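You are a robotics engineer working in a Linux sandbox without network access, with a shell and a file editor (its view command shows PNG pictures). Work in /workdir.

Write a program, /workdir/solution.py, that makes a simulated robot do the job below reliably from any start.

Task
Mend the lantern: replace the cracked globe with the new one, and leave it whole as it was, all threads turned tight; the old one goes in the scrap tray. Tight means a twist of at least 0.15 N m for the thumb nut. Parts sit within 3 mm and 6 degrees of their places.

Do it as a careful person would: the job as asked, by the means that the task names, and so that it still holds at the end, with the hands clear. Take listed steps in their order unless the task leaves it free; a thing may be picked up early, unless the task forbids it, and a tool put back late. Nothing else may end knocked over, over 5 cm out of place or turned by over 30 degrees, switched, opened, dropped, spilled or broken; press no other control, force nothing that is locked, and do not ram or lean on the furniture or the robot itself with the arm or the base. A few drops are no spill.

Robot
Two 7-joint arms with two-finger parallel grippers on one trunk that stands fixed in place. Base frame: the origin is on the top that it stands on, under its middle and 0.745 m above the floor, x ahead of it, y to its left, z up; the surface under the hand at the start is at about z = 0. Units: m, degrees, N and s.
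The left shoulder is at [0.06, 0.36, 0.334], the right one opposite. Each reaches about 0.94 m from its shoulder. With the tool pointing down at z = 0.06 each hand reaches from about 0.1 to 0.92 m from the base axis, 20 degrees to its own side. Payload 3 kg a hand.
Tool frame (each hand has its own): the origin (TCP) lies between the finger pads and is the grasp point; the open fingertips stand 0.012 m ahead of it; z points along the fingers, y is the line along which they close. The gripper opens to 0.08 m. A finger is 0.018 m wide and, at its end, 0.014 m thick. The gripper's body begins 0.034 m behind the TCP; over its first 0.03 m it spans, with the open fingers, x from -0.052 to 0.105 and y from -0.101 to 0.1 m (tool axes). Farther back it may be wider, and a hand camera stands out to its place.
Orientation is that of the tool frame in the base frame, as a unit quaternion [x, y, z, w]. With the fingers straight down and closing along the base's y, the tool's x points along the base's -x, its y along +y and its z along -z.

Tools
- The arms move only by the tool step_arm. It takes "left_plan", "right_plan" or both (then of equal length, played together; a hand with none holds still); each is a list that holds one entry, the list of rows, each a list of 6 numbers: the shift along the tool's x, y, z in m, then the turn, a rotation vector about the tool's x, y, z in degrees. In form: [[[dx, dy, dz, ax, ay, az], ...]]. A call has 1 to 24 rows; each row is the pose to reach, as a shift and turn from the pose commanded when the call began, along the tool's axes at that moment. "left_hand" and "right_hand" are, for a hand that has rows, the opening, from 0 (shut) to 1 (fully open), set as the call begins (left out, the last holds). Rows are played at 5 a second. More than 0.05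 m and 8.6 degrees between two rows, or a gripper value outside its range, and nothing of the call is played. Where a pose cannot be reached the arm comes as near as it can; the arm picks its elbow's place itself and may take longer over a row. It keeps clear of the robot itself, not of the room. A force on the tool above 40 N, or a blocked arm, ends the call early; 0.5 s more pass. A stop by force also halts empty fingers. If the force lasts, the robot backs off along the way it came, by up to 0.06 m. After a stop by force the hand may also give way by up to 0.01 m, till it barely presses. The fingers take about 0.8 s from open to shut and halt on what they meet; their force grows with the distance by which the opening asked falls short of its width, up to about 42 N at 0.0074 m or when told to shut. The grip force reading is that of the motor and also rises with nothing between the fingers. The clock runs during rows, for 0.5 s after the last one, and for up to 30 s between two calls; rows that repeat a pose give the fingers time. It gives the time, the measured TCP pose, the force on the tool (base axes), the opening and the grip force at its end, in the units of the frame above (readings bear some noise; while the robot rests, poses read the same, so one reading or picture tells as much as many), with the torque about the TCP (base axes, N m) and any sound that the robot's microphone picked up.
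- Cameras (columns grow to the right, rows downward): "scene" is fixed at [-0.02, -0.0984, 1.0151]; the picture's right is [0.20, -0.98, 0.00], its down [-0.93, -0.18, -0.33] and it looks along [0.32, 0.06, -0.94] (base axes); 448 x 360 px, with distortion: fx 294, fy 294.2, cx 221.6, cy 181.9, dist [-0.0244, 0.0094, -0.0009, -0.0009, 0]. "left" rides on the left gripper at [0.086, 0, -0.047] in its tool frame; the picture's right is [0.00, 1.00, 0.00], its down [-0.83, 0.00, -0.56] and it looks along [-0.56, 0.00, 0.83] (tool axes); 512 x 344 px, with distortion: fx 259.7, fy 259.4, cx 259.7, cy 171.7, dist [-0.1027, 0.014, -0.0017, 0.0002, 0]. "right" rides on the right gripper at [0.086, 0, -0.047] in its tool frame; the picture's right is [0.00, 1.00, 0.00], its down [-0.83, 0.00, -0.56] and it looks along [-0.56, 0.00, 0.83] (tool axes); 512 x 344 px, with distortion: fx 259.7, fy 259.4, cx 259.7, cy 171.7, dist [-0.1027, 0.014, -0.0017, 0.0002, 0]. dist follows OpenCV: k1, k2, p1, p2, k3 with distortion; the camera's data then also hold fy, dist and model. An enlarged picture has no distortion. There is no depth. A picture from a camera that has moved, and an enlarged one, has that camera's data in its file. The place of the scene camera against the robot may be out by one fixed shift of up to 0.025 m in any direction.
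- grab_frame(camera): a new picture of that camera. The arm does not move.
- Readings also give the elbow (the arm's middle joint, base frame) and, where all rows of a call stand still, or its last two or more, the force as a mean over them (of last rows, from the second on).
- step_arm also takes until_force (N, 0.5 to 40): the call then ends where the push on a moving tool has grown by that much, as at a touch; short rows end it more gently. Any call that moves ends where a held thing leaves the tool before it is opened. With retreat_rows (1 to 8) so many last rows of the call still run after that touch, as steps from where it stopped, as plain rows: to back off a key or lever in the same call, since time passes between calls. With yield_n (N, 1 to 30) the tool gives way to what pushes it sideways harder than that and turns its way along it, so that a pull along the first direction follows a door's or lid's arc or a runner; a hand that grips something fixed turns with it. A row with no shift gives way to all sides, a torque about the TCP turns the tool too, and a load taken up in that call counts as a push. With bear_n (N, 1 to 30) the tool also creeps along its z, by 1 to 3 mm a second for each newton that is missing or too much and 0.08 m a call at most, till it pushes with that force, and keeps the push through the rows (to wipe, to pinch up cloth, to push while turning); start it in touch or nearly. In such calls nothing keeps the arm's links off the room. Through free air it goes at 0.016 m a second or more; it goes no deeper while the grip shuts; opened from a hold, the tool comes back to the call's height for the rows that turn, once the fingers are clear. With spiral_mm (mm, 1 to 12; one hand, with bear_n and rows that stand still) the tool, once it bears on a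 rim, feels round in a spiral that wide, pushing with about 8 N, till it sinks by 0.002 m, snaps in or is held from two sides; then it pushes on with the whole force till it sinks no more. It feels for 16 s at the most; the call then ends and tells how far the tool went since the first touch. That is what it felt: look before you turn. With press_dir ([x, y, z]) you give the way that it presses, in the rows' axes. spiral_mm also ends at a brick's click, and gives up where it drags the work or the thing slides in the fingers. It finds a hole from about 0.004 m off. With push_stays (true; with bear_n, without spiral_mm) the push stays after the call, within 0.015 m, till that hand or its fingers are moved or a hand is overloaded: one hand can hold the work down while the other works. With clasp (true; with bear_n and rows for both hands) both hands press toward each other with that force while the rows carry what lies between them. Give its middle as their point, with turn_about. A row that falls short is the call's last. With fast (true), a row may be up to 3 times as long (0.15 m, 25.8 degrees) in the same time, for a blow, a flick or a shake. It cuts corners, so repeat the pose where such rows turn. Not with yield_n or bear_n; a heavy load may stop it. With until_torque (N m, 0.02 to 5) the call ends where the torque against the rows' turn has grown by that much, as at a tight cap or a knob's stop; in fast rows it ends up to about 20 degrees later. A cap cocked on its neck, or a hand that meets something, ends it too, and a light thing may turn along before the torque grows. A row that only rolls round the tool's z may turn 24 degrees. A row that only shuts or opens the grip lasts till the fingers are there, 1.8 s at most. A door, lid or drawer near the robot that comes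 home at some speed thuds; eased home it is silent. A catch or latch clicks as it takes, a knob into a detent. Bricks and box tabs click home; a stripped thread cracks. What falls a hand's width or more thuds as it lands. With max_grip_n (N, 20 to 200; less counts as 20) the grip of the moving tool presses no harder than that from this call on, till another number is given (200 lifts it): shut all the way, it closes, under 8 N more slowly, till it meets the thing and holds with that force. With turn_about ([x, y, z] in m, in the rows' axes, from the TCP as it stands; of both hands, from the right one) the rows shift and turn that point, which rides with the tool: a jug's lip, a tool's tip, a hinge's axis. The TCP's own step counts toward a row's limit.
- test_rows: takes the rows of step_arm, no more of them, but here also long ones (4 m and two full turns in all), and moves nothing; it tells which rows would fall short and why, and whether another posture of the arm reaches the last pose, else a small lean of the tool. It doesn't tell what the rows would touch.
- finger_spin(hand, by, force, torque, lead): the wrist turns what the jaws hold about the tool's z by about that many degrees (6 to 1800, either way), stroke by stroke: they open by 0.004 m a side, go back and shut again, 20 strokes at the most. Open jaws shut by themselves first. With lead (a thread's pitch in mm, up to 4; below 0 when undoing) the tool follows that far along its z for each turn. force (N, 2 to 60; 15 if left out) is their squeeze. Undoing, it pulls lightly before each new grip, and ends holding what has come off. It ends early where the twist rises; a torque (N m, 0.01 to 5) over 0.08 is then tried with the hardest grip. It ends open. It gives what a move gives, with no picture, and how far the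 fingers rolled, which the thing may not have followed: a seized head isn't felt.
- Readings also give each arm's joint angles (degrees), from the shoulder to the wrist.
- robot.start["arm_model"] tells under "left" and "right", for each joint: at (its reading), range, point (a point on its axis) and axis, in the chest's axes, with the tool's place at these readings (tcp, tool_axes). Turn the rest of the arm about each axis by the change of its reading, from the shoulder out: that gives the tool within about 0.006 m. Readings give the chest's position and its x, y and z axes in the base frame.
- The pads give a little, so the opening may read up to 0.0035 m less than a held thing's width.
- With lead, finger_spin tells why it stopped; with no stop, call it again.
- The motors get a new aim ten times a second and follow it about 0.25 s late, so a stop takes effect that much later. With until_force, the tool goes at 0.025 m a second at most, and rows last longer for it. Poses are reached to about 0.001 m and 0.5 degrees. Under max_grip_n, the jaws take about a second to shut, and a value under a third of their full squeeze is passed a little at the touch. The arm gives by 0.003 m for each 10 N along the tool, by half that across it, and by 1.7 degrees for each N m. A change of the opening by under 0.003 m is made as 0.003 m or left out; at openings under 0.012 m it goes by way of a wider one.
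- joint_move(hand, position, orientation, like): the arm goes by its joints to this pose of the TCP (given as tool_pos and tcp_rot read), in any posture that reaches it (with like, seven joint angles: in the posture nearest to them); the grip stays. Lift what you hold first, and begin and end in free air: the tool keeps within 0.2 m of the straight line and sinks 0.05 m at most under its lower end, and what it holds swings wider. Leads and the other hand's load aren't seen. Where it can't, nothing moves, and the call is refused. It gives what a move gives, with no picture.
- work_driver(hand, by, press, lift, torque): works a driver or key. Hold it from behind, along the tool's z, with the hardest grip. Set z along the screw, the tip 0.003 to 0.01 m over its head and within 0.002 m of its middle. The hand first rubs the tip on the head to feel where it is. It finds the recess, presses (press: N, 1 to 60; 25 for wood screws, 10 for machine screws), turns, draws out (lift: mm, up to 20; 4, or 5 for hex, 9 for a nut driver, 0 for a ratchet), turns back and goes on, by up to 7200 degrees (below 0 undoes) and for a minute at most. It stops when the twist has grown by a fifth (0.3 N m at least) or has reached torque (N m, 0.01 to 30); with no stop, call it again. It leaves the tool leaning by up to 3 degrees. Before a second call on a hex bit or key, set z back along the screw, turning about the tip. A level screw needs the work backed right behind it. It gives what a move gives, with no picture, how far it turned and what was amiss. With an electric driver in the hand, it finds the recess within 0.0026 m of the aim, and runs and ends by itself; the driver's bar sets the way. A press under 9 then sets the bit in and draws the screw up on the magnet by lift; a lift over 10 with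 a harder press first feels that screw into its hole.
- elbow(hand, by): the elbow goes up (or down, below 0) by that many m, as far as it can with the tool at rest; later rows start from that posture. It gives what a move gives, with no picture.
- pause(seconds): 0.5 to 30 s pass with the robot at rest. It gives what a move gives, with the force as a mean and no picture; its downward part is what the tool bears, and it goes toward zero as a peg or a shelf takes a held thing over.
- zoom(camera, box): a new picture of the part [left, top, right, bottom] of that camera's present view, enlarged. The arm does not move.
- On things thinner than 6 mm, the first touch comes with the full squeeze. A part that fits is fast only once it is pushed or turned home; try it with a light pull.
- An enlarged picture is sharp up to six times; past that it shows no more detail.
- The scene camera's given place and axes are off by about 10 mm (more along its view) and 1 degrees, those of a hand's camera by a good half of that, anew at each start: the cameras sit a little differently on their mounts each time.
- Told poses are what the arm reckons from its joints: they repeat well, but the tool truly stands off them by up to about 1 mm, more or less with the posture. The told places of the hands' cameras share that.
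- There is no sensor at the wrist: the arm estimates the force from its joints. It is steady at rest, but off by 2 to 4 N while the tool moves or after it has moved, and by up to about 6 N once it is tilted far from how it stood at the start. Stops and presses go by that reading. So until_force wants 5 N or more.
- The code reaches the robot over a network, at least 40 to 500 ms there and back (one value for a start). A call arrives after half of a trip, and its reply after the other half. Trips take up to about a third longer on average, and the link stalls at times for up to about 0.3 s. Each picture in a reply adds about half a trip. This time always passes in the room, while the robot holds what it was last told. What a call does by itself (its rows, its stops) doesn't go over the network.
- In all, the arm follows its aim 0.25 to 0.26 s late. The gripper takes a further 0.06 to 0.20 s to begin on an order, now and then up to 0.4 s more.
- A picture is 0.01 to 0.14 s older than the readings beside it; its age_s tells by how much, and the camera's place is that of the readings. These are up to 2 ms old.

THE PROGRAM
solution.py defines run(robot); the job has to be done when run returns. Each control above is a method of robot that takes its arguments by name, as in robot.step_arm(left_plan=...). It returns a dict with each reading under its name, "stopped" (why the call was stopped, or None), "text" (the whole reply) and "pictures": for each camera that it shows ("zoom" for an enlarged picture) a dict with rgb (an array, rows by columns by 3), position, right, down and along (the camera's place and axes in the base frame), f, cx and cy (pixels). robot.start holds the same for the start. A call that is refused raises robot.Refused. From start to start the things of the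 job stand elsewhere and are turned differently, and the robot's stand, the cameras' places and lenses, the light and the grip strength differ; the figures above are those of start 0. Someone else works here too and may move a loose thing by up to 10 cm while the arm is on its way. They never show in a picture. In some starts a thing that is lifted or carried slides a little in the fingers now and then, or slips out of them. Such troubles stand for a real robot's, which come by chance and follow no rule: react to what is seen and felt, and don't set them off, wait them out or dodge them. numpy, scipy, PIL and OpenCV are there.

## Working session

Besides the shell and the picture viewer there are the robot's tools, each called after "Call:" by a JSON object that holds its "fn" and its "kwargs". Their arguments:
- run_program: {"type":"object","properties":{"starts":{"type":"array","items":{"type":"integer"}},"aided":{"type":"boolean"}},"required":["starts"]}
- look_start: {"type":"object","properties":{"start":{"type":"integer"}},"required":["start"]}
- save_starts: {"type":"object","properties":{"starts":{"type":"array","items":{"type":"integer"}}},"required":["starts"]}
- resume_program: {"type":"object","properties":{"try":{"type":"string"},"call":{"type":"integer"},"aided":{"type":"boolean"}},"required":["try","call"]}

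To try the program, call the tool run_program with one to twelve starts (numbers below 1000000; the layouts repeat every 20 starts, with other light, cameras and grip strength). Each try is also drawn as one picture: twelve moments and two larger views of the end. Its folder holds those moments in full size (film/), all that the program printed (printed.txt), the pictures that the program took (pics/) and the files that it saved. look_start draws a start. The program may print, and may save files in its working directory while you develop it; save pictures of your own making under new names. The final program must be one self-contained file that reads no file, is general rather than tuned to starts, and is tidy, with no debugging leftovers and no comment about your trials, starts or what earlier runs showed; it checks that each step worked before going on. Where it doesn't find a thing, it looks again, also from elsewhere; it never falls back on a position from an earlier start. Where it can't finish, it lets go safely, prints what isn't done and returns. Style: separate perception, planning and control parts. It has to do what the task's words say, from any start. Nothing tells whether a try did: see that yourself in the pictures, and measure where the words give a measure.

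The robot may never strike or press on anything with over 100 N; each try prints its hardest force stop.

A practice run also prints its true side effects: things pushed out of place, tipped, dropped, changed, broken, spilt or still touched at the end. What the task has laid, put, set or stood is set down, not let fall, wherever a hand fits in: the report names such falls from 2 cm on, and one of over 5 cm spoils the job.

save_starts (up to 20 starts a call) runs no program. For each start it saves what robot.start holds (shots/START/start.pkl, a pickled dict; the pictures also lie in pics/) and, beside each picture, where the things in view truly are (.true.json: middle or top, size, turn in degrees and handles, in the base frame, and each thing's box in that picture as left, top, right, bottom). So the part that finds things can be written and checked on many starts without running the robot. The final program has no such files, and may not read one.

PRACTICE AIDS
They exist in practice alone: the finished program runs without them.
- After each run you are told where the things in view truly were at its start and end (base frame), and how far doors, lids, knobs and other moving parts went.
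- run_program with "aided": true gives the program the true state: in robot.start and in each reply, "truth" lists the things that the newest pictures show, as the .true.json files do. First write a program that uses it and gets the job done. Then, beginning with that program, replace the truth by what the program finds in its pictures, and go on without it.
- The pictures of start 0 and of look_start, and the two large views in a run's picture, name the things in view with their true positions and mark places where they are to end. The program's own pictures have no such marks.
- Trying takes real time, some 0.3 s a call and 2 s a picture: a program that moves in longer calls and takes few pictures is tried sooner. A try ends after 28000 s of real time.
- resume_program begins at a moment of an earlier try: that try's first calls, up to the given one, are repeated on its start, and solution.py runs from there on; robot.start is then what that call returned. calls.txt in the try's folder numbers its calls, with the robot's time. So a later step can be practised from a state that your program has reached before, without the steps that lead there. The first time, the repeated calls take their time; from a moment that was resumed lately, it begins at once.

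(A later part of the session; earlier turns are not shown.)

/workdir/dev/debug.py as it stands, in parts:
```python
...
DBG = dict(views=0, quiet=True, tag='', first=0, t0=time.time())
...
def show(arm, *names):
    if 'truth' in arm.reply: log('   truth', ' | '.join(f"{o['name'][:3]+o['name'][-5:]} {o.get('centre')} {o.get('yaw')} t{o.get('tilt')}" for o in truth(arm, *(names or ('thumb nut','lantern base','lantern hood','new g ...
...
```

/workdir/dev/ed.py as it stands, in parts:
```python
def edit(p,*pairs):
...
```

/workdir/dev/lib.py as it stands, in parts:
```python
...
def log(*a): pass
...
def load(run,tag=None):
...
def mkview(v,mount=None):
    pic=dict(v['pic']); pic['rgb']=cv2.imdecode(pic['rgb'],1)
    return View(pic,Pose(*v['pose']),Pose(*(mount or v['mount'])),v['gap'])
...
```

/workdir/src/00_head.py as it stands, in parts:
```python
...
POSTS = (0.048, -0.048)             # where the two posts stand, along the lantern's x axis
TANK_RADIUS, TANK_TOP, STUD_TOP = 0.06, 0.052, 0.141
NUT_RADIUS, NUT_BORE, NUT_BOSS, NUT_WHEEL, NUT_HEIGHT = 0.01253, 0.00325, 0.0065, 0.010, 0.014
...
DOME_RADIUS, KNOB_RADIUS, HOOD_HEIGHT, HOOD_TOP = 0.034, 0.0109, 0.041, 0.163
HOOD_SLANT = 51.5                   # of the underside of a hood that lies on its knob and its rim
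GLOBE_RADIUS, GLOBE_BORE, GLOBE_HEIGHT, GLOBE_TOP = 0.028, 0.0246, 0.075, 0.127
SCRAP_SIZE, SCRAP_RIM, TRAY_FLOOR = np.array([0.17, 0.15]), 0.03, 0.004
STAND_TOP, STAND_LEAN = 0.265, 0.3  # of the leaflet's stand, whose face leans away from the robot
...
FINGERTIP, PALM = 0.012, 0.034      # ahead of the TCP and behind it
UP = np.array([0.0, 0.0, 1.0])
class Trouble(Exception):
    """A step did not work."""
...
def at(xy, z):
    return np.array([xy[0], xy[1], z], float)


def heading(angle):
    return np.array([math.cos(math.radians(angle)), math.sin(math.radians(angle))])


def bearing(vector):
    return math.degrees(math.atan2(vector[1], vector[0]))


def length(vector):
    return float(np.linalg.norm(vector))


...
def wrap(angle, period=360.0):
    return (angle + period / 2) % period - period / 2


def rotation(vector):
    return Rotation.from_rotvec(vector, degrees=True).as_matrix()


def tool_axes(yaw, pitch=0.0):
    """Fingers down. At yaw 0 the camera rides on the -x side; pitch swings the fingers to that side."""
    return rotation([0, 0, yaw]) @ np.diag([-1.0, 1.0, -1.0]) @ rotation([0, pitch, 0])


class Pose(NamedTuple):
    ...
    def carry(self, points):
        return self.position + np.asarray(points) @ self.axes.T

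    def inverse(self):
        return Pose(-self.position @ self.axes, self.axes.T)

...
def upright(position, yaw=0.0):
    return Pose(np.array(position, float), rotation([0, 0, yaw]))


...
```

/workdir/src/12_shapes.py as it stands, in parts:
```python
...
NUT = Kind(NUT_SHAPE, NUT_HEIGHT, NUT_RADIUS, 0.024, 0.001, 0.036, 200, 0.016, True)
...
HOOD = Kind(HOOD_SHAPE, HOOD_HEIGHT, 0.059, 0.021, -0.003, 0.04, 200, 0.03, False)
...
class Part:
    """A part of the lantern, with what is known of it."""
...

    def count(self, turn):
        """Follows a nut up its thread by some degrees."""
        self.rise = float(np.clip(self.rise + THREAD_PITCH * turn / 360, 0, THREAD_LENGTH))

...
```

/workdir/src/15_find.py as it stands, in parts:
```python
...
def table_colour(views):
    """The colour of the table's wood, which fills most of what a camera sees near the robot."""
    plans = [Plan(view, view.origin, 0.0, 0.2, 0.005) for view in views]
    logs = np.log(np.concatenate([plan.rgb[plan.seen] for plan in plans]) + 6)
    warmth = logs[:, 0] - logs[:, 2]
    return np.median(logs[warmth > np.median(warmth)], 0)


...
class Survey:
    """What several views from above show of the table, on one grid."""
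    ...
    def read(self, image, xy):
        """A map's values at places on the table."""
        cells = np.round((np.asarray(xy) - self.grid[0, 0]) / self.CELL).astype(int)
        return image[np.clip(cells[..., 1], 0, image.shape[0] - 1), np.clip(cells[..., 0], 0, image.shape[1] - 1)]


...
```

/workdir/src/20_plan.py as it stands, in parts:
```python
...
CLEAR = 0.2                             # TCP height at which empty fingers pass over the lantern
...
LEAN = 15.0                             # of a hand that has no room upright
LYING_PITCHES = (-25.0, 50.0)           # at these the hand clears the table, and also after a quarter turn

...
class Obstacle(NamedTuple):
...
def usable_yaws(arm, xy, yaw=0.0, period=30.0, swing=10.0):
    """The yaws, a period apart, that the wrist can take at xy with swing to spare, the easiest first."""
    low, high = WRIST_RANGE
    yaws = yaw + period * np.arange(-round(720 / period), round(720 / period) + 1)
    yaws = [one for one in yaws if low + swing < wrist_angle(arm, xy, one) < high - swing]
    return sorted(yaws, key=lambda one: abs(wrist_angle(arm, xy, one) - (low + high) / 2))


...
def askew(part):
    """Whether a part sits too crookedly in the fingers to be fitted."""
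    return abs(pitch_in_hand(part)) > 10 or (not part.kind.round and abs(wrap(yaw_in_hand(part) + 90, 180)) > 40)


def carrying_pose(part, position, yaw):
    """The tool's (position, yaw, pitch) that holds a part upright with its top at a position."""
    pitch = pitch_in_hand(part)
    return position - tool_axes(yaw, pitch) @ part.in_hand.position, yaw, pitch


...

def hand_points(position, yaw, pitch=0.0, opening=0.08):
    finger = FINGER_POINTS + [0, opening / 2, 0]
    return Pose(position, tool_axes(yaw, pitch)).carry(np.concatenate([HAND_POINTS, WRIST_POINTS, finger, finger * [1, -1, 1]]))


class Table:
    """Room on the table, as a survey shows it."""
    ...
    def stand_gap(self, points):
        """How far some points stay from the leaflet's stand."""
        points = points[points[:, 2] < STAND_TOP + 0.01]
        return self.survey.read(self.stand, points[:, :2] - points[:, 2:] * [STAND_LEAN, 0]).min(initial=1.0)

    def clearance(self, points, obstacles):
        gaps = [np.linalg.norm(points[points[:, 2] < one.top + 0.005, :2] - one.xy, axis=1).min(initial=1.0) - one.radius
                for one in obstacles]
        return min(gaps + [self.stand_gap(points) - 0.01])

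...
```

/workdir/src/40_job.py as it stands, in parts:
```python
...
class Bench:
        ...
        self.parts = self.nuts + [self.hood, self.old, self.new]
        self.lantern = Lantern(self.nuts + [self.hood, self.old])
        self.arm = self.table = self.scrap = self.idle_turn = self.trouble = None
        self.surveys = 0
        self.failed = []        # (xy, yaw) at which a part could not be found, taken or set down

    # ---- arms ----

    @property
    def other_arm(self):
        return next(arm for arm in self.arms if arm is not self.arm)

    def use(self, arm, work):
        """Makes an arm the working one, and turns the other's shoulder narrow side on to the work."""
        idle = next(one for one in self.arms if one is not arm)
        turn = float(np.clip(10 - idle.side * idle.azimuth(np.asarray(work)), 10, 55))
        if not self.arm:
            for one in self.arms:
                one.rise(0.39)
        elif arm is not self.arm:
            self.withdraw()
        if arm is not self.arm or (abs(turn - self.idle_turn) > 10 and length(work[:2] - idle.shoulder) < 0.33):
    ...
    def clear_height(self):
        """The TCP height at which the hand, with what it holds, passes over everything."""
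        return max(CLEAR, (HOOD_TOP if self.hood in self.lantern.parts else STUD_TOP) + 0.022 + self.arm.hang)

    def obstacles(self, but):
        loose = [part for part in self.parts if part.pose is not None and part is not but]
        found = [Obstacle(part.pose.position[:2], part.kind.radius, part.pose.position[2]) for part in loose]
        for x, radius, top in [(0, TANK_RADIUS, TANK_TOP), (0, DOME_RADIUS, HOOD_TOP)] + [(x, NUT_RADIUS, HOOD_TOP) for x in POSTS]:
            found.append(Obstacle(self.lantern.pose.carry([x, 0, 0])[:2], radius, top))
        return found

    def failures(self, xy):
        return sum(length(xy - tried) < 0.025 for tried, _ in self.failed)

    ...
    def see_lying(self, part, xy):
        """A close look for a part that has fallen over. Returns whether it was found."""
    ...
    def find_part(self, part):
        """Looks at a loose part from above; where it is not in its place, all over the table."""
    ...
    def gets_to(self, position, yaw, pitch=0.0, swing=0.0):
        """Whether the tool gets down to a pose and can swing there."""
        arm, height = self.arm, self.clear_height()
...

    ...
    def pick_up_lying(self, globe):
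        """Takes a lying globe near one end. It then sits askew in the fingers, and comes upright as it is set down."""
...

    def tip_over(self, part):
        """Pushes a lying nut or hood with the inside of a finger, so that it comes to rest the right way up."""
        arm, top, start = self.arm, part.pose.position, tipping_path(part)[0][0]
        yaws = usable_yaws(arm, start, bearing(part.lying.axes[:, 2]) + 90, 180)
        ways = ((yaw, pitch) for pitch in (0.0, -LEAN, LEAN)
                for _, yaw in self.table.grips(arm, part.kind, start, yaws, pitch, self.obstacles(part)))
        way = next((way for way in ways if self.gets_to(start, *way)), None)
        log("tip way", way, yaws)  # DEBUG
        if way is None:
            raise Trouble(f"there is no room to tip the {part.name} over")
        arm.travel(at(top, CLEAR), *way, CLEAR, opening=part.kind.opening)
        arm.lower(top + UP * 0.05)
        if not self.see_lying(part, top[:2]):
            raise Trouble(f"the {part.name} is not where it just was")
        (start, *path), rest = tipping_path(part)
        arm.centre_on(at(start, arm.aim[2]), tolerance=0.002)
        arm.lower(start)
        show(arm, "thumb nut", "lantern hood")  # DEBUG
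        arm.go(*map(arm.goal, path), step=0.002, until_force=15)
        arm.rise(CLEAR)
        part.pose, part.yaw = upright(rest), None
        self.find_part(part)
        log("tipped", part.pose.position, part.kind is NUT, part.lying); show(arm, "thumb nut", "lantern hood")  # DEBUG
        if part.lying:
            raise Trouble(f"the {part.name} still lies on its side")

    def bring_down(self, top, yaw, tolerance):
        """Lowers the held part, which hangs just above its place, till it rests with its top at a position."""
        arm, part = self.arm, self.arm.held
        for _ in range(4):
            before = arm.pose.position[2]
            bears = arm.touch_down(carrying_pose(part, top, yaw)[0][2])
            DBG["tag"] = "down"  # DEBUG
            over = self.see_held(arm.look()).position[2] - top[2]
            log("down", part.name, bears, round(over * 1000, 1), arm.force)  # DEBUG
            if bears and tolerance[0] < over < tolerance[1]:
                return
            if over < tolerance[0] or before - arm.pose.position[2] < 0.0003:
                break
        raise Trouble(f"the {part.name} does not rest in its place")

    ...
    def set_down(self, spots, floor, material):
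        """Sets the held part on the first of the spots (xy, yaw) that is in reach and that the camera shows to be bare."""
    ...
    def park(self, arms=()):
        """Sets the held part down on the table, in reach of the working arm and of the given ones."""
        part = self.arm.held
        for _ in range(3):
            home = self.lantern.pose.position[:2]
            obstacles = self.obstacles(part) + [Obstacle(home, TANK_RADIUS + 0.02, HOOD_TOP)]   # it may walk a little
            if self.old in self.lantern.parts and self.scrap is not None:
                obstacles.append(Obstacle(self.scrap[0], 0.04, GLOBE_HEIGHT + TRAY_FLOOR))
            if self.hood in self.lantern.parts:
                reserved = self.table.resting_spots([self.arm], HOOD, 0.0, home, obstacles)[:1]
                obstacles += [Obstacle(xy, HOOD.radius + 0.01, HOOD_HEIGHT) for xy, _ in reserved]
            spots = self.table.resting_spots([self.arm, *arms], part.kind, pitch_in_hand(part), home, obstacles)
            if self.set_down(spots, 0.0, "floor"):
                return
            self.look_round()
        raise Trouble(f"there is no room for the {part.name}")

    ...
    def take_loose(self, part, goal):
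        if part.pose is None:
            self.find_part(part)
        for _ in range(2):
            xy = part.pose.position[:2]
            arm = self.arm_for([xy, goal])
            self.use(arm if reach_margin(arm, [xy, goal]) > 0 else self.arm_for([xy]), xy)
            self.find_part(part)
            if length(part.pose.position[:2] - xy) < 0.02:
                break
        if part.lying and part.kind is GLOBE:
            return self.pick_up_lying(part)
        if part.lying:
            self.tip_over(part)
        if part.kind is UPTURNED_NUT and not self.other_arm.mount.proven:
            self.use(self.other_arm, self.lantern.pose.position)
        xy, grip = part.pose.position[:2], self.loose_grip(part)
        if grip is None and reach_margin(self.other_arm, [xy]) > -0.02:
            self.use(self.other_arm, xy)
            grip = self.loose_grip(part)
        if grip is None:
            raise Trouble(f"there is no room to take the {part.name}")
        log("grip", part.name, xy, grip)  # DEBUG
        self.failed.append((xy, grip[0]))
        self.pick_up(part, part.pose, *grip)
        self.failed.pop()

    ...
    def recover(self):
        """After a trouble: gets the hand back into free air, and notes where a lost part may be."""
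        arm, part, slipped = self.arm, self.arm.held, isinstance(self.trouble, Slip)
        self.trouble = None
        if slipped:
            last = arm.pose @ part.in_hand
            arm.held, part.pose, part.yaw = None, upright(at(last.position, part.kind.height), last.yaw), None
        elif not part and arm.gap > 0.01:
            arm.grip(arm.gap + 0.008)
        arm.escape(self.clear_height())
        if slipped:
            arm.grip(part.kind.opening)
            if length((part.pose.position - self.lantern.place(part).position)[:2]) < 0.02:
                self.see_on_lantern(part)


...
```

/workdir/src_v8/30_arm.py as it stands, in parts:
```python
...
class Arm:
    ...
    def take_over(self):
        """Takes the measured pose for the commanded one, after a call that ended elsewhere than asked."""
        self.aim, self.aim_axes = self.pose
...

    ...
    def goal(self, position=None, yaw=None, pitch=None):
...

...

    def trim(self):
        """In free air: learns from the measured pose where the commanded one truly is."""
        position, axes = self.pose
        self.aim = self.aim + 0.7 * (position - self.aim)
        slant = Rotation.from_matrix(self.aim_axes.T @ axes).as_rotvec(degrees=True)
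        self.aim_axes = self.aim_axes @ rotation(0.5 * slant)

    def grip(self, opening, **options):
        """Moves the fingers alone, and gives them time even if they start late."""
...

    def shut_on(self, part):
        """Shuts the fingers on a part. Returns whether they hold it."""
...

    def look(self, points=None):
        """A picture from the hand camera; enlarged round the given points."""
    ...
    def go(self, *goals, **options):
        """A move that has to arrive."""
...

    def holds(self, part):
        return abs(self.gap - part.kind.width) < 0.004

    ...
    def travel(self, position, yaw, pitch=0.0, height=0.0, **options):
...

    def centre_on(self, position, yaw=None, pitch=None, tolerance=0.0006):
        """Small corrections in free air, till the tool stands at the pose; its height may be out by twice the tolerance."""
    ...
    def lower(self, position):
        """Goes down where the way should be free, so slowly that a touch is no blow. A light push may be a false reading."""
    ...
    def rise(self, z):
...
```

View /workdir/runs/056_start451/film.png

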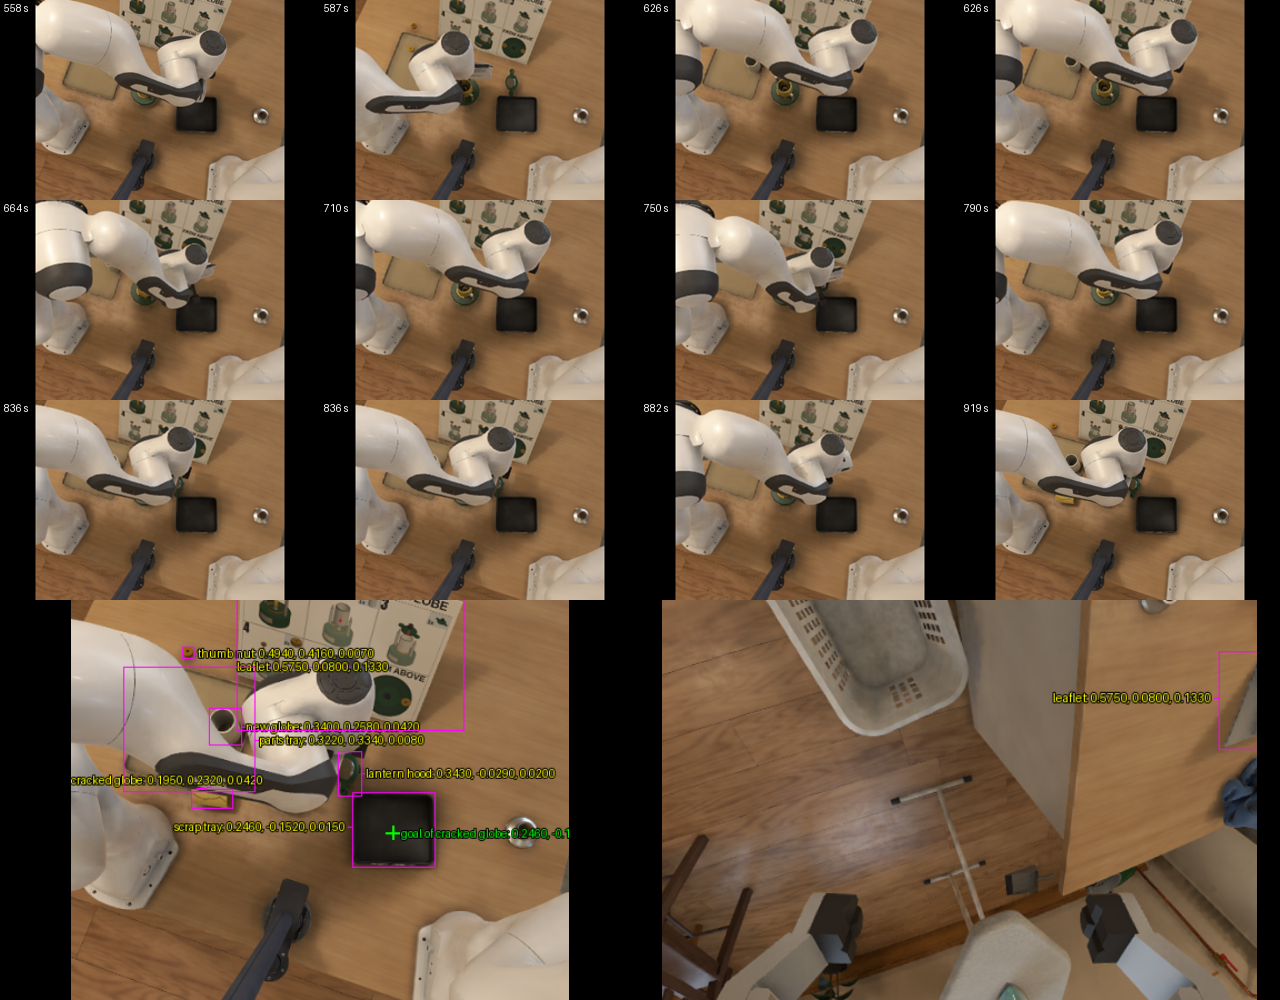

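```bash
cd /workdir
cp src_v8/20_plan.py src/20_plan.py
cat > /tmp/ed3.py <<'E'
from dev.ed import edit
edit('src/00_head.py',
 ("HOOD_SLANT = 51.5                   # of the underside of a hood that lies on its knob and its rim\n",
  "EAR_THICKNESS = 0.005\nHOOD_SLANT = 51.5                   # of the underside of a hood that lies on its knob and its rim\n"))
edit('src/12_shapes.py',
 ("    def count(self, turn):", '''    @property
    def on_edge(self):
        """Whether it is a hood that has fallen over, and has to be held by an ear."""
        return self.kind is HOOD and self.lying is not None

    def count(self, turn):'''))
edit('src/20_plan.py',
 ("LYING_PITCHES = ", "TIPPING = 26.0                          # by so much a hood on edge is leaned, so that it settles on its foot\nLYING_PITCHES = "),
 ("def hand_points(", '''def ear_grip(underside):
    """The TCP position at which to take a lying hood by its upper ear, and the pose of an upright hood that hangs as low."""
    ear = max((underside.carry([x, 0, -EAR_THICKNESS / 2]) for x in POSTS), key=lambda point: point[2])
    hang = 0.004 + DOME_RADIUS + (ear - underside.position)[2] / math.sin(math.radians(HOOD_SLANT))
    return ear + UP * 0.008, upright(at(underside.position, ear[2] - hang + HOOD_HEIGHT), bearing(underside.axes[:, 2]) + 90)


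def nut_push(lying):
    """Two TCP positions between which the inside of a finger tips a nut off its rim, and where its top then is."""
    face, way = lying.position, -lying.axes[:, 2]
    start = face + way * (NUT.opening / 2 - 0.005) + UP * (NUT_RADIUS / 2 + FINGERTIP)
    return start, start + way * 0.017 + UP * 0.004, at(face + way * (NUT_WHEEL + NUT_RADIUS), NUT_HEIGHT)


def hand_points('''))
edit('src/30_arm.py',
 ("        return abs(self.gap - part.kind.width) < 0.004", "        return abs(self.gap - (EAR_THICKNESS if part.on_edge else part.kind.width)) < 0.004"),
 ("    def trim(self):", '''    def glide(self, pose, step, **options):
        """A straight move in one call to any Pose of the tool, also one that is rolled to the side."""
        shift, axes = self.pose.inverse() @ pose
        turn = Rotation.from_matrix(axes).as_rotvec(degrees=True)
        count = min(24, 1 + math.ceil(max(length(shift) / step, length(turn) / 8)))
        rows = np.linspace(np.zeros(6), np.r_[shift, turn], count + 1)[1:]
        self.reply = self.robot.step_arm(**{f"{self.name}_plan": [rows.tolist()]}, **options)
        self.take_over()

    def trim(self):'''))
edit('src/40_job.py',
 (("    def tip_over(", "    def bring_down("), '''    def come_over(self, part, positions):
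        """Brings the open fingers over a lying part, to close along its axis, with room for the hand at the positions."""
        arm, opening = self.arm, part.kind.opening
        yaws = usable_yaws(arm, positions[0], bearing(part.lying.axes[:, 2]) + 90, 180)
        for pitch, yaw in itertools.product((0.0, -LEAN, LEAN), yaws):
            points = np.concatenate([hand_points(position, yaw, pitch, opening) for position in positions])
            if self.table.clearance(points, self.obstacles(part)) > 0.004 and self.gets_to(positions[0], yaw, pitch):
                log("come over", positions[0], yaw, pitch)  # DEBUG
                return arm.travel(at(positions[0], CLEAR), yaw, pitch, CLEAR, opening=opening)
        raise Trouble(f"there is no room to right the {part.name}")

    def tip_over(self, nut):
        """Pushes a nut that stands on its rim with the inside of a finger, so that it comes to rest on its boss."""
        arm, top = self.arm, nut.pose.position
        self.come_over(nut, [top, *nut_push(nut.lying)[:2]])
        arm.lower(top + UP * 0.05)
        if not self.see_lying(nut, top[:2]):
            raise Trouble("the thumb nut is not where it just was")
        start, end, rest = nut_push(nut.lying)
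        arm.centre_on(at(start, arm.aim[2]), tolerance=0.002)
        arm.lower(start)
        show(arm, "thumb nut")  # DEBUG
        arm.go(arm.goal(end), step=0.002)
        arm.rise(CLEAR)
        nut.pose, nut.yaw = upright(rest), None
        self.find_part(nut)
        log("tipped", nut.pose.position, nut.kind is NUT, nut.lying); show(arm, "thumb nut")  # DEBUG
        if nut.lying:
            raise Trouble("the thumb nut still stands on its rim")

    def pick_up_by_ear(self, hood):
        """Takes a lying hood by its upper ear. The pinch sets it on edge as it leaves the table."""
        arm, (position, pose) = self.arm, ear_grip(hood.lying)
        self.come_over(hood, [position])
        arm.lower(position)
        hood.in_hand = arm.pose.inverse() @ pose
        show(arm, "lantern hood")  # DEBUG
        arm.grip(0.0, max_grip_n=20)
        log("ear pinched", arm.gap, arm.force); show(arm, "lantern hood")  # DEBUG
        arm.go(arm.goal(position + UP * 0.02), step=0.004)
        log("ear lifted", arm.gap, arm.force); show(arm, "lantern hood")  # DEBUG
        if not arm.shut_on(hood):
            arm.grip(HOOD.opening)
            raise Trouble("the fingers missed the hood's ear")
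        log("ear shut", arm.gap, arm.force); DBG["tag"] = "ear"; arm.look(); show(arm, "lantern hood")  # DEBUG
        arm.held, hood.pose = hood, None
        arm.rise(self.clear_height())

    def lay_flat(self, spots):
        """Leans a hood that is held on edge over the first spot that has room for it, and lets it settle on its foot."""
        arm, hood = self.arm, self.arm.held
        for xy, yaw in sorted(spots, key=lambda spot: self.failures(spot[0])):
            position, yaw, pitch = carrying_pose(hood, at(xy, HOOD_HEIGHT), yaw)
            lean = rotation(TIPPING * tool_axes(yaw, pitch) @ hood.in_hand.axes[:, 0])
            low = at(position, 0.85 * position[2])
            points = low + hand_points(np.zeros(3), yaw, pitch) @ lean.T
            if self.table.clearance(points, self.obstacles(hood)) < 0.01 or not self.gets_to(low, yaw, pitch):
                continue
            self.failed.append((xy, yaw))
            arm.travel(at(position, self.clear_height()), yaw, pitch, self.clear_height(), step=0.03)
            above = arm.pose
            arm.glide(Pose(above.position, lean @ above.axes), 0.01)
            arm.glide(Pose(low + UP * 0.04, lean @ above.axes), 0.005, until_force=12)
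            arm.glide(Pose(low, lean @ above.axes), 0.002, until_force=8)
            log("lay flat", xy, yaw, low, arm.pose.position, arm.force, arm.reply["stopped"]); DBG["tag"] = "ear"; arm.look(); show(arm, "lantern hood")  # DEBUG
            down = arm.pose.position[2] < low[2] + 0.025
            if down:
                arm.held, hood.pose, hood.lying, hood.yaw = None, upright(at(xy, HOOD_HEIGHT)), None, None
                arm.grip(0.08)
            arm.glide(above, 0.015)
            if not down:
                return False
            self.find_part(hood)
            log("laid", hood.pose, hood.lying); show(arm, "lantern hood")  # DEBUG
            if hood.lying:
                raise Trouble("the hood still lies on its side")
            return True
        return False

'''),
 ("""            if self.set_down(spots, 0.0, "floor"):""", """            if self.lay_flat(spots) if part.on_edge else self.set_down(spots, 0.0, "floor"):"""),
 ("""            return self.pick_up_lying(part)
""", """            return self.pick_up_lying(part)
        if part.on_edge:
            return self.pick_up_by_ear(part)
"""),
 ("""            arm.held, part.pose, part.yaw = None, upright(at(last.position, part.kind.height), last.yaw), None
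""", """            arm.held, part.pose = None, upright(at(last.position, part.kind.height), last.yaw)
            part.lying = part.yaw = None
"""),
 ("""            if part.lying:
                self.tip_over(part)

    def scrap_spots""", """            if part.on_edge:
                self.pick_up_by_ear(part)
                self.park()

    def scrap_spots"""))
E
PYTHONPATH=. python3 /tmp/ed3.py && cat > dev/t56.py <<'E'
exec(open('/workdir/dev/lib.py').read())
for roll in (-29,0,29):
    u=upright((0.369,-0.09,0.0266),126)@Pose(np.zeros(3),rotation([0,51.5,0])@rotation([0,0,90+roll]))
    pos,pose=ear_grip(u); h=Part('hood',HOOD,'paint',0,HOOD_TOP)
    for yaw in (36,-144):
        h.in_hand=Pose(pos,tool_axes(yaw)).inverse()@pose
        lean=rotation(TIPPING*tool_axes(yaw)@h.in_hand.axes[:,0]); way=at(heading(126),0)
        cp=carrying_pose(h,at((0.3,0.2),HOOD_HEIGHT),yaw); low=at(cp[0],0.85*cp[0][2])
        print(roll,yaw,pos,'hang',round(h.in_hand.position[2]+HOOD_HEIGHT,4),'askew',askew(h),'underside normal after lean',lean@way,cp,'lowest',round((low+hand_points(np.zeros(3),yaw)@lean.T)[:-8,2].min(),3))
E
python3 dev/t56.py
```

```text
-29 36 [ 0.4126 -0.0786  0.0513] hang 0.0673 askew True underside normal after lean [-0.5283  0.7271 -0.4384] (array([0.3436, 0.2114, 0.0673]), 36, 0.0) lowest 0.044
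-29 -144 [ 0.4126 -0.0786  0.0513] hang 0.0673 askew True underside normal after lean [-0.5283  0.7271 -0.4384] (array([0.3436, 0.2114, 0.0673]), -144, 0.0) lowest 0.044
0 36 [ 0.409  -0.0634  0.033 ] hang 0.044 askew True underside normal after lean [-0.5283  0.7271 -0.4384] (array([0.34  , 0.2266, 0.044 ]), 36, 0.0) lowest 0.024
0 -144 [ 0.409  -0.0634  0.033 ] hang 0.044 askew True underside normal after lean [-0.5283  0.7271 -0.4384] (array([0.34  , 0.2266, 0.044 ]), -144, 0.0) lowest 0.024
29 36 [ 0.3447 -0.128   0.0513] hang 0.0673 askew True underside normal after lean [-0.5283  0.7271 -0.4384] (array([0.2757, 0.162 , 0.0673]), 36, 0.0) lowest 0.044
29 -144 [ 0.3447 -0.128   0.0513] hang 0.0673 askew True underside normal after lean [-0.5283  0.7271 -0.4384] (array([0.2757, 0.162 , 0.0673]), -144, 0.0) lowest 0.044
```

```bash
cd /workdir && PYTHONPATH=. python3 - <<'E'
from dev.ed import edit
edit('src/40_job.py',("""                arm.grip(0.08)
            arm.glide(above""","""                arm.grip(0.08)
                self.failed.pop()
            arm.glide(above"""))
E
./build.sh dev/e18.py
```

```text
built
```

Call:
{"fn": "resume_program", "kwargs": {"try": "054_start451", "call": 321, "aided": true}}

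```text
start 451: the program ran to its end; ended at 678 s after 47 calls; force stops 0; side effects: none; picture: runs/057_start451/film.png
truly, at the start (base frame, m): lantern base middle [0.268, 0.085, 0.071], turned -127.0 degrees; new globe middle [0.34, 0.258, 0.042], turned 143.0 degrees; lantern hood middle [0.268, 0.085, 0.143], turned -127.0 degrees; thumb nut middle [0.297, 0.123, 0.139], turned -127.0 degrees; thumb nut middle [0.24, 0.046, 0.139], turned -127.0 degrees; cracked globe middle [0.268, 0.085, 0.09], turned -127.0 degrees; scrap tray top [0.249, -0.151, 0.004], turned -75.0 degrees; leaflet middle [0.575, 0.08, 0.133], turned -90.0 degrees
truly, at the end (base frame, m): lantern base middle [0.268, 0.084, 0.071], turned -123.0 degrees; new globe middle [0.34, 0.258, 0.042], turned 143.0 degrees; lantern hood middle [0.376, -0.1, 0.02], turned -162.0 degrees; cracked globe middle [0.268, 0.083, 0.09], turned -123.0 degrees; scrap tray top [0.248, -0.152, 0.004], turned -74.0 degrees; scrap tray middle [0.248, -0.152, 0.015], turned -74.0 degrees; leaflet middle [0.575, 0.08, 0.133], turned -90.0 degrees; small tier middle [0.33, -0.42, 0.013], turned -93.0 degrees
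Trouble: there is no room to right the hood
Trouble: there is no room to right the hood
Trouble: there is no room to right the hood
Trouble: there is no room to right the hood
```

```bash
cd /workdir; cat > dev/t55.py <<'E'
exec(open('/workdir/dev/lib.py').read())
vs=[v for v in load('057_start451') if v['tag']=='survey'][-3:]
wood=table_colour([mkview(v) for v in vs]); sv=Survey([mkview(v) for v in vs],wood); T=Table(sv)
start=np.array([0.4126,-0.0786,0.053])
L=upright([0.268,0.084,0],57.4)
obs=[Obstacle(L.carry([x,0,0])[:2],r,t) for x,r,t in [(0,TANK_RADIUS,TANK_TOP),(0,DOME_RADIUS,HOOD_TOP)]+[(x,NUT_RADIUS,HOOD_TOP) for x in POSTS]]
for pitch in (0,-15,15,-30,30):
  for yaw in (36,-144):
    p=hand_points(start,yaw,pitch,0.04); q=p[p[:,2]<STAND_TOP+0.01]; g=sv.read(T.stand,q[:,:2]-q[:,2:]*[STAND_LEAN,0])
    print(pitch,yaw,'stand',round(T.stand_gap(p)-0.01,3),'worst point',q[g.argmin()],'all',round(T.clearance(p,obs),3))
for y in (-0.2,-0.15,-0.1,-0.05,0,0.1,0.2): print(y,[round(float(sv.read(T.stand,[x,y])),3) for x in (0.40,0.44,0.46,0.48,0.5)])
E
python3 dev/t55.py
```

```text
0 36 stand -0.006 worst point [ 0.5118 -0.1301  0.087 ] all -0.006
0 -144 stand -0.01 worst point [ 0.5066 -0.0633  0.087 ] all -0.01
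-15 36 stand 0.001 worst point [ 0.5033 -0.1363  0.0988] all 0.001
-15 -144 stand -0.01 worst point [ 0.5265 -0.1194  0.1528] all -0.01
15 36 stand -0.01 worst point [ 0.5176 -0.1259  0.0729] all -0.01
15 -144 stand -0.01 worst point [ 0.5121 -0.0416  0.1156] all -0.01
-30 36 stand 0.016 worst point [ 0.4927 -0.144   0.1074] all 0.016
-30 -144 stand -0.01 worst point [ 0.5245 -0.1209  0.1467] all -0.01
30 36 stand -0.01 worst point [ 0.5202 -0.1241  0.0574] all -0.01
30 -144 stand 0.006 worst point [ 0.5046 -0.0647  0.1399] all 0.006
-0.2 [0.111, 0.084, 0.073, 0.066, 0.056]
-0.15 [0.087, 0.05, 0.031, 0.023, 0.013]
-0.1 [0.084, 0.044, 0.02, 0.004, 0.0]
-0.05 [0.08, 0.04, 0.016, 0.0, 0.0]
0 [0.08, 0.04, 0.016, 0.0, 0.0]
0.1 [0.08, 0.04, 0.016, 0.0, 0.0]
0.2 [0.08, 0.04, 0.016, 0.0, 0.0]
```

```bash
cd /workdir && cat >> dev/t55.py <<'E'
for turn,pitch in itertools.product((0,-20,20),(0,-15,15)):
  print(turn,pitch,[round(T.clearance(hand_points(start,yaw+turn,pitch,0.04),obs),3) for yaw in (36,-144)])
E
python3 dev/t55.py | tail -9
PYTHONPATH=. python3 - <<'E'
from dev.ed import edit
edit('src/40_job.py',
("""        yaws = usable_yaws(arm, positions[0], bearing(part.lying.axes[:, 2]) + 90, 180)
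        for pitch, yaw in itertools.product((0.0, -LEAN, LEAN), yaws):
""","""        square = bearing(part.lying.axes[:, 2]) + 90
        for yaw, pitch in [(yaw, pitch) for turn, pitch in itertools.product((0, -20, 20), (0.0, -LEAN, LEAN))
                           for yaw in usable_yaws(arm, positions[0], square + turn, 180)]:
"""),
("to close along its axis, with room","to close about along its axis, with room"),
("        hood.in_hand = arm.pose.inverse() @ pose\n        show(arm, \"lantern hood\")","        hood.in_hand = Pose(position, tool_axes(arm.yaw + wrap(pose.yaw - arm.yaw, 180), arm.pitch)).inverse() @ pose\n        show(arm, \"lantern hood\")"),
("The pinch sets it on edge as it leaves the table.","The pinch sets it on edge, and square to the fingers, as it leaves the table."))
E
./build.sh dev/e18.py
```

```text
0 0 [np.float64(-0.006), np.float64(-0.01)]
0 -15 [np.float64(0.001), np.float64(-0.01)]
0 15 [np.float64(-0.01), np.float64(-0.01)]
-20 0 [np.float64(0.018), np.float64(-0.01)]
-20 -15 [np.float64(0.031), np.float64(-0.01)]
-20 15 [np.float64(0.006), np.float64(-0.01)]
20 0 [np.float64(-0.01), np.float64(-0.01)]
20 -15 [np.float64(-0.01), np.float64(-0.01)]
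20 15 [np.float64(-0.01), np.float64(-0.01)]
built
```

Call:
{"fn": "resume_program", "kwargs": {"try": "054_start451", "call": 321, "aided": true}}

```text
start 451: the program ran to its end; ended at 1229 s after 277 calls; force stops 0; side effects: none; picture: runs/058_start451/film.png
truly, at the start (base frame, m): lantern base middle [0.268, 0.085, 0.071], turned -127.0 degrees; new globe middle [0.34, 0.258, 0.042], turned 143.0 degrees; lantern hood middle [0.268, 0.085, 0.143], turned -127.0 degrees; thumb nut middle [0.297, 0.123, 0.139], turned -127.0 degrees; thumb nut middle [0.24, 0.046, 0.139], turned -127.0 degrees; cracked globe middle [0.268, 0.085, 0.09], turned -127.0 degrees; scrap tray top [0.249, -0.151, 0.004], turned -75.0 degrees; leaflet middle [0.575, 0.08, 0.133], turned -90.0 degrees
truly, at the end (base frame, m): lantern base middle [0.268, 0.084, 0.071], turned -123.0 degrees; new globe middle [0.34, 0.258, 0.042], turned 143.0 degrees; lantern hood middle [0.443, -0.051, 0.021], turned -105.0 degrees; thumb nut middle [0.383, 0.384, 0.011], turned 113.0 degrees; thumb nut middle [0.494, 0.416, 0.007], turned 143.0 degrees; cracked globe middle [0.268, 0.083, 0.09], turned -123.0 degrees; scrap tray top [0.247, -0.151, 0.004], turned -74.0 degrees
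Trouble: the fingers missed the hood's ear
Trouble: the hood slipped out of the fingers
Trouble: there is no room to take the hood
Trouble: there is no room to take the hood
Trouble: there is no room to take the hood
Trouble: there is no room to take the hood
```

```bash
cd /workdir; cut -c1-250 runs/058_start451/log.txt | grep -v "^share\|^\[\|scores\|calibrate\|truth $\|^       \[" | sed 's/np.float64//g' | tail -120
```

```text
arms [('left', array([ 0.3374, -0.0928,  0.2008]), 0.04), ('right', array([ 0.3671, -0.8083,  0.3326]), 0.08)] left
  #4 [575] lantern? sup 0.74 [264.7  86.4  -3.3] yaw 57.4 tilt 0.9 
  #8 [592] hood sup 0.29 [ 375.5 -100.1   38.5] yaw 8.7 tilt 0.0 
  #9 [592] lying sup 0.68 [369.1 -90.6  29.1] yaw -163.0 tilt 51.1 
  #10 [608] hood sup 0.31 [369.3 -98.3  74.3] yaw 23.2 tilt 0.0 
  #11 [608] lying sup 0.78 [369.1 -90.4  28.4] yaw -162.8 tilt 52.0 
come over [ 0.4126 -0.0788  0.0531] 15.898037424589177 0.0
   truth lan hood [0.376, -0.1, 0.02] -162.0 t128
ear pinched 0.0 [-1.5  0.   1.1]
   truth lan hood [0.377, -0.095, 0.02] -164.0 t128
ear lifted 0.0 [-1.   0.2 -0.9]
   truth lan hood [0.378, -0.095, 0.02] -164.0 t128
gripped 0.0 [-1.2  0.2 -1.1] 648.7
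TROUBLE the fingers missed the hood's ear 651.1 
   truth lan base [0.268, 0.084, 0.071] -123.0 t0 | lan hood [0.378, -0.095, 0.02] -164.0 t128 | craglobe [0.268, 0.083, 0.09] -123.0 t0
  #12 [660] hood sup 0.33 [375.5 -93.5  76.6] yaw 29.9 tilt 0.0 
  #13 [660] lying sup 0.77 [375.9 -82.9  28.9] yaw -164.7 tilt 52.5 
come over [ 0.3304 -0.0974  0.0423] -171.14490424873398 0.0
   truth lan hood [0.378, -0.095, 0.02] -164.0 t128
ear pinched 0.005 [-2.5  0.6  1.6]
   truth lan hood [0.382, -0.103, 0.034] -171.0 t90
ear lifted 0.005 [-0.9  0.5  0.4]
   truth lan hood [0.381, -0.103, 0.054] -171.0 t90
gripped 0.0048 [-0.8  0.6  0.2] 701.0
ear shut 0.0048 [-0.8  0.6  0.2]
   truth lan hood [0.381, -0.103, 0.053] -171.0 t90
lay flat [ 0.382 -0.304] -120.0 [ 0.3647 -0.3485  0.045 ] [ 0.3649 -0.3482  0.0441] [-1.   0.6  0.7] None
   truth lan hood [0.403, -0.314, 0.042] -117.0 t64
  #16 [730] hood sup 0.69 [ 371.4 -305.5   40.3] yaw -81.1 tilt 0.1 
laid Pose(position=array([ 0.3714, -0.3055,  0.0403]), axes=array([[ 0.1549,  0.9879,  0.    ],
   truth lan hood [0.372, -0.305, 0.021] -80.0 t0
  #17 [735] hood sup 0.71 [ 371.6 -305.5   40.4] yaw -81.1 tilt 0.1 
grip hood [ 0.3716 -0.3055] ((-171.0710302844371), 0.0)
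  #18 [754] hood sup 0.79 [ 371.2 -304.4   40.3] yaw -81.2 tilt 0.1 
gripped 0.0213 [-0.2 -0.3  2.1] 762.6
pull hood [-0.5 -0.2 -2.5] 0.0213
pull hood [ 0.3  0.2 -3.7] 0.0213
FETCHED 0 True 768.1
  #19 [771] held hood sup 0.85 [ 381.2 -304.1  203.6] yaw -30.0 tilt 0.7 in hand [ 0.1 -0.7 -2.7] pitch -0.5 gap 0.0213
spot [ 0.382 -0.304] -120.0 None
  ~[792.6] l [ 0.3826 -0.3056  0.038 ] yaw -120 err [ 0.4 -0.7  4.7] F [-0.9, 1.2, 1.0] Tz -0.15 gap 0.0211 q7 -47.0 stopped in row 21 (left hand): the force on the tool changed by as much as was asked; the commanded pose now l 
  #20 [793] held hood sup 0.80 [ 382.2 -304.6   40.4] yaw -24.7 tilt 0.2 in hand [ 0.6 -0.8 -2.5] pitch -0.6 gap 0.0211
down hood True -0.6 [-0.9  1.2  1. ]
  #21 [797] hood sup 0.81 [ 382.3 -305.2   40. ] yaw -24.7 tilt 0.1 
  #22 [801] hood sup 0.74 [ 382.5 -305.4   40. ] yaw -24.9 tilt 0.1 
  #23 [821] hood sup 0.73 [ 383.2 -305.3   40.3] yaw -24.9 tilt 0.0 
gripped 0.0211 [-1.   0.5  0.3] 829.4
pull hood [-0.5 -0.2 -0.9] 0.0211
pull hood [-0.5  0.2 -1.1] 0.0211
   test [   0.3424   -0.2807    0.049  -238.8557   72.    ] left hand would fall short: row 6, 7, 8, 9, 10, 11, 12, 13, 14, 15, 16, 17, 18, 19 (row 6: joint 5 at its end (1 is at the shoulder); short by 0.008 m and 0.0 degrees; no clear posture reach
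   test [   0.4392   -0.2567    0.049  -162.2102   72.    ] left hand would fall short: row 1, 2 (row 1: the arm is stretched; short by 0.004 m and 8.0 degrees; another posture of the arm reaches the last pose)
   test [  0.4742  -0.2687   0.049  -50.3753  72.    ] left hand would fall short: row 1, 2, 3, 4, 5, 6, 7, 8, 9, 10, 11, 12, 13, 14, 15, 16, 17, 18, 19 (row 1: the arm is stretched; short by 0.01 m and 9.0 degrees; no clear posture reaches the last 
   test [  0.4273  -0.285    0.049  -29.6202  72.    ] left hand would fall short: row 1, 2, 3, 4, 5, 6, 7, 8, 9, 10, 11, 12, 13, 14, 15, 16, 17, 18, 19 (row 1: the arm is stretched; short by 0.003 m and 6.0 degrees; no clear posture reaches the last
   test [   0.4525   -0.2495    0.049  -160.6034   72.    ] left hand would fall short: row 1, 2 (row 1: the arm is stretched; short by 0.005 m and 8.0 degrees; another posture of the arm reaches the last pose)
   test [   0.4061   -0.2595    0.049  -176.2948   72.    ] left hand would fall short: row 14, 15, 16, 17, 18, 19 (row 14: the arm would meet the robot's body; short by 0.005 m and 0.0 degrees; no clear posture reaches the last pose from here; it do
   test [  0.3907  -0.295    0.049  -15.5259  72.    ] left hand would fall short: row 2, 3, 4, 5, 6, 7, 8, 9, 10, 11, 12, 13, 14, 15, 16, 17, 18, 19 (row 2: the arm is stretched; short by 0.006 m and 49.0 degrees; no clear posture reaches the last p
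   test [  0.4249  -0.2711   0.049  -50.3908  72.    ] left hand would fall short: row 1, 2, 3, 4, 5, 6, 7, 8, 9, 10, 11, 12, 13, 14, 15, 16, 17, 18, 19 (row 1: the arm is stretched; short by 0.004 m and 6.0 degrees; no clear posture reaches the last
   test [   0.4637   -0.2661    0.049  -127.6909   72.    ] left hand would fall short: row 1, 2, 3, 4, 5, 6, 7, 8, 9, 10, 11, 12, 13, 14, 15, 16, 17, 18, 19 (row 1: the arm is stretched; short by 0.009 m and 14.0 degrees; no clear posture reaches th
release at [ 0.3948 -0.2495  0.0622] -214.72745035196874 0.5910812350128367
DROPPED [ 0.3934 -0.2487]
  #24 [879] hood sup 0.27 [ 406.7 -265.1   37.8] yaw 43.3 tilt 0.0 
  #25 [879] lying sup 0.32 [ 362.9 -220.    26.1] yaw -59.4 tilt 51.1 
   over the stand [  0.458  -0.198   0.2   -90.      0.   ] 0.012
   over the stand [  0.458  -0.198   0.2   -90.      0.   ] 0.012
  #29 [909] hood sup 0.76 [ 464.6 -188.6   40.6] yaw 60.5 tilt 0.1 
  #30 [914] hood sup 0.71 [ 464.9 -188.2   40.1] yaw 60.6 tilt 0.1 
   over the stand [ 0.4649 -0.1882  0.2    30.5768  0.    ] 0.004
grip hood [ 0.4649 -0.1882] ((30.576759608786517), 0.0)
   over the stand [ 0.4649 -0.1882  0.2    30.5768  0.    ] 0.004
  #31 [935] hood sup 0.74 [ 465.  -188.5   40.5] yaw 60.4 tilt 0.2 
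gripped 0.0211 [0.  0.4 1.4] 943.6
pull hood [-1.6  0.5 -1.4] 0.0211
pull hood [-1.3 -0.5 -2.7] 0.0211
  ~[954.1] l [ 0.4318 -0.3292  0.2007] yaw -112 err [ 0.4 -0.5 -0.3] F [-1.9, 0.7, 0.7] Tz -0.16 gap 0.0 q7 -49.5 stopped in row 19 (left hand): the held thing left the tool; the commanded pose is now the measured one {'heard': 'thud'}
TROUBLE the hood slipped out of the fingers 954.1 
   truth lan base [0.268, 0.084, 0.071] -123.0 t0 | newglobe [0.34, 0.258, 0.042] 143.0 t0 | lan hood [0.433, -0.316, 0.024] 110.0 t8 | thub nut [0.383, 0.384, 0.011] 113.0 t0 | thub nut [0.494, 0.416, 0.007] 143.0 t0 | craglobe [0.268, 0.083, 0.09] 
  #32 [959] hood sup 0.73 [ 432.  -313.    40.4] yaw -70.6 tilt 0.1 
grip hood [ 0.432 -0.313] ((-160.64459797972668), 0.0)
  #33 [978] hood sup 0.80 [ 431.9 -312.2   40. ] yaw -70.7 tilt 0.1 
gripped 0.0213 [-1.   1.   0.7] 986.1
pull hood [ 0.6 -1.1 -2. ] 0.0213
pull hood [ 0.5 -1.5 -1.8] 0.0213
FETCHED 1 True 991.6
  #34 [994] held hood sup 0.85 [ 397.7 -320.1  204.8] yaw -30.4 tilt 0.5 in hand [-0.1 -0.6 -4. ] pitch -0.4 gap 0.0213
spot [ 0.398 -0.32 ] -120.0 None
  ~[1016.2] l [ 0.3982 -0.3198  0.0362] yaw -120 err [0.  0.5 4.2] F [-0.7, 1.3, 0.6] Tz -0.02 gap 0.0213 q7 -53.5 stopped in row 23 (left hand): the force on the tool changed by as much as was asked; the commanded pose now l 
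  #35 [1016] held hood sup 0.79 [ 397.7 -319.3   40.3] yaw -29.8 tilt 0.1 in hand [ 0.1 -0.7 -4.1] pitch -0.3 gap 0.0213
down hood True -0.7 [-0.7  1.3  0.6]
  #36 [1020] hood sup 0.85 [ 397.3 -319.9   40. ] yaw -29.8 tilt 0.1 
  #37 [1024] hood sup 0.78 [ 397.8 -320.7   39.8] yaw -29.8 tilt 0.1 
   test [   0.3978   -0.3207    0.0338 -201.8977  -20.    ] left hand would fall short: row 2, 3, 4, 5, 6, 7, 8, 9, 10, 11, 12, 13, 14, 15, 16, 17, 18, 19 (row 2: the arm is stretched; short by 0.002 m and 10.0 degrees; no clear posture reaches the l
  #38 [1045] hood sup 0.70 [ 398.  -320.2   40.2] yaw -29.9 tilt 0.1 
gripped 0.021 [-0.1 -0.7  0.4] 1052.5
pull hood [-0.8  0.6 -1.3] 0.021
pull hood [-0.9  0.7 -1. ] 0.021
release at [ 0.3756 -0.0332  0.0568] -129.92767901037 7.881658834861042
DROPPED [ 0.3754 -0.0323]
  #39 [1095] hood sup 0.24 [383.3 -39.1  46.9] yaw -32.0 tilt 0.0 
  #40 [1095] lying sup 0.32 [387.8 -28.7  26.8] yaw 20.5 tilt 51.4 
  #44 [1127] hood sup 0.76 [442.2 -51.7  40.4] yaw 74.1 tilt 0.1 
  #45 [1132] hood sup 0.78 [442.3 -51.6  40.3] yaw 74.3 tilt 0.1 
  #47 [1150] lantern? sup 0.84 [263.1  86.6  -5.4] yaw 57.4 tilt 0.3 
TROUBLE there is no room to take the hood 1162.6 
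   truth lan base [0.268, 0.084, 0.071] -123.0 t0 | newglobe [0.34, 0.258, 0.042] 143.0 t0 | lan hood [0.443, -0.051, 0.021] -105.0 t0 | thub nut [0.383, 0.384, 0.011] 113.0 t0 | thub nut [0.494, 0.416, 0.007] 143.0 t0 | craglobe [0.268, 0.083, 0.09]
  #51 [1170] hood sup 0.83 [443.  -51.5  41.4] yaw 75.2 tilt 0.1 
TROUBLE there is no room to take the hood 1185.0 
   truth lan base [0.268, 0.084, 0.071] -123.0 t0 | newglobe [0.34, 0.258, 0.042] 143.0 t0 | lan hood [0.443, -0.051, 0.021] -105.0 t0 | thub nut [0.383, 0.384, 0.011] 113.0 t0 | thub nut [0.494, 0.416, 0.007] 143.0 t0 | craglobe [0.268, 0.083, 0.09]
  #52 [1192] hood sup 0.79 [442.3 -51.7  40. ] yaw 74.3 tilt 0.1 
TROUBLE there is no room to take the hood 1207.0 
   truth lan base [0.268, 0.084, 0.071] -123.0 t0 | newglobe [0.34, 0.258, 0.042] 143.0 t0 | lan hood [0.443, -0.051, 0.021] -105.0 t0 | thub nut [0.383, 0.384, 0.011] 113.0 t0 | thub nut [0.494, 0.416, 0.007] 143.0 t0 | craglobe [0.268, 0.083, 0.09]
  #53 [1214] hood sup 0.84 [442.6 -51.3  41.2] yaw 75.3 tilt 0.1 
TROUBLE there is no room to take the hood 1228.6 
   truth lan base [0.268, 0.084, 0.071] -123.0 t0 | newglobe [0.34, 0.258, 0.042] 143.0 t0 | lan hood [0.443, -0.051, 0.021] -105.0 t0 | thub nut [0.383, 0.384, 0.011] 113.0 t0 | thub nut [0.494, 0.416, 0.007] 143.0 t0 | craglobe [0.268, 0.083, 0.09]
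FETCHED 2 False 1228.6
```

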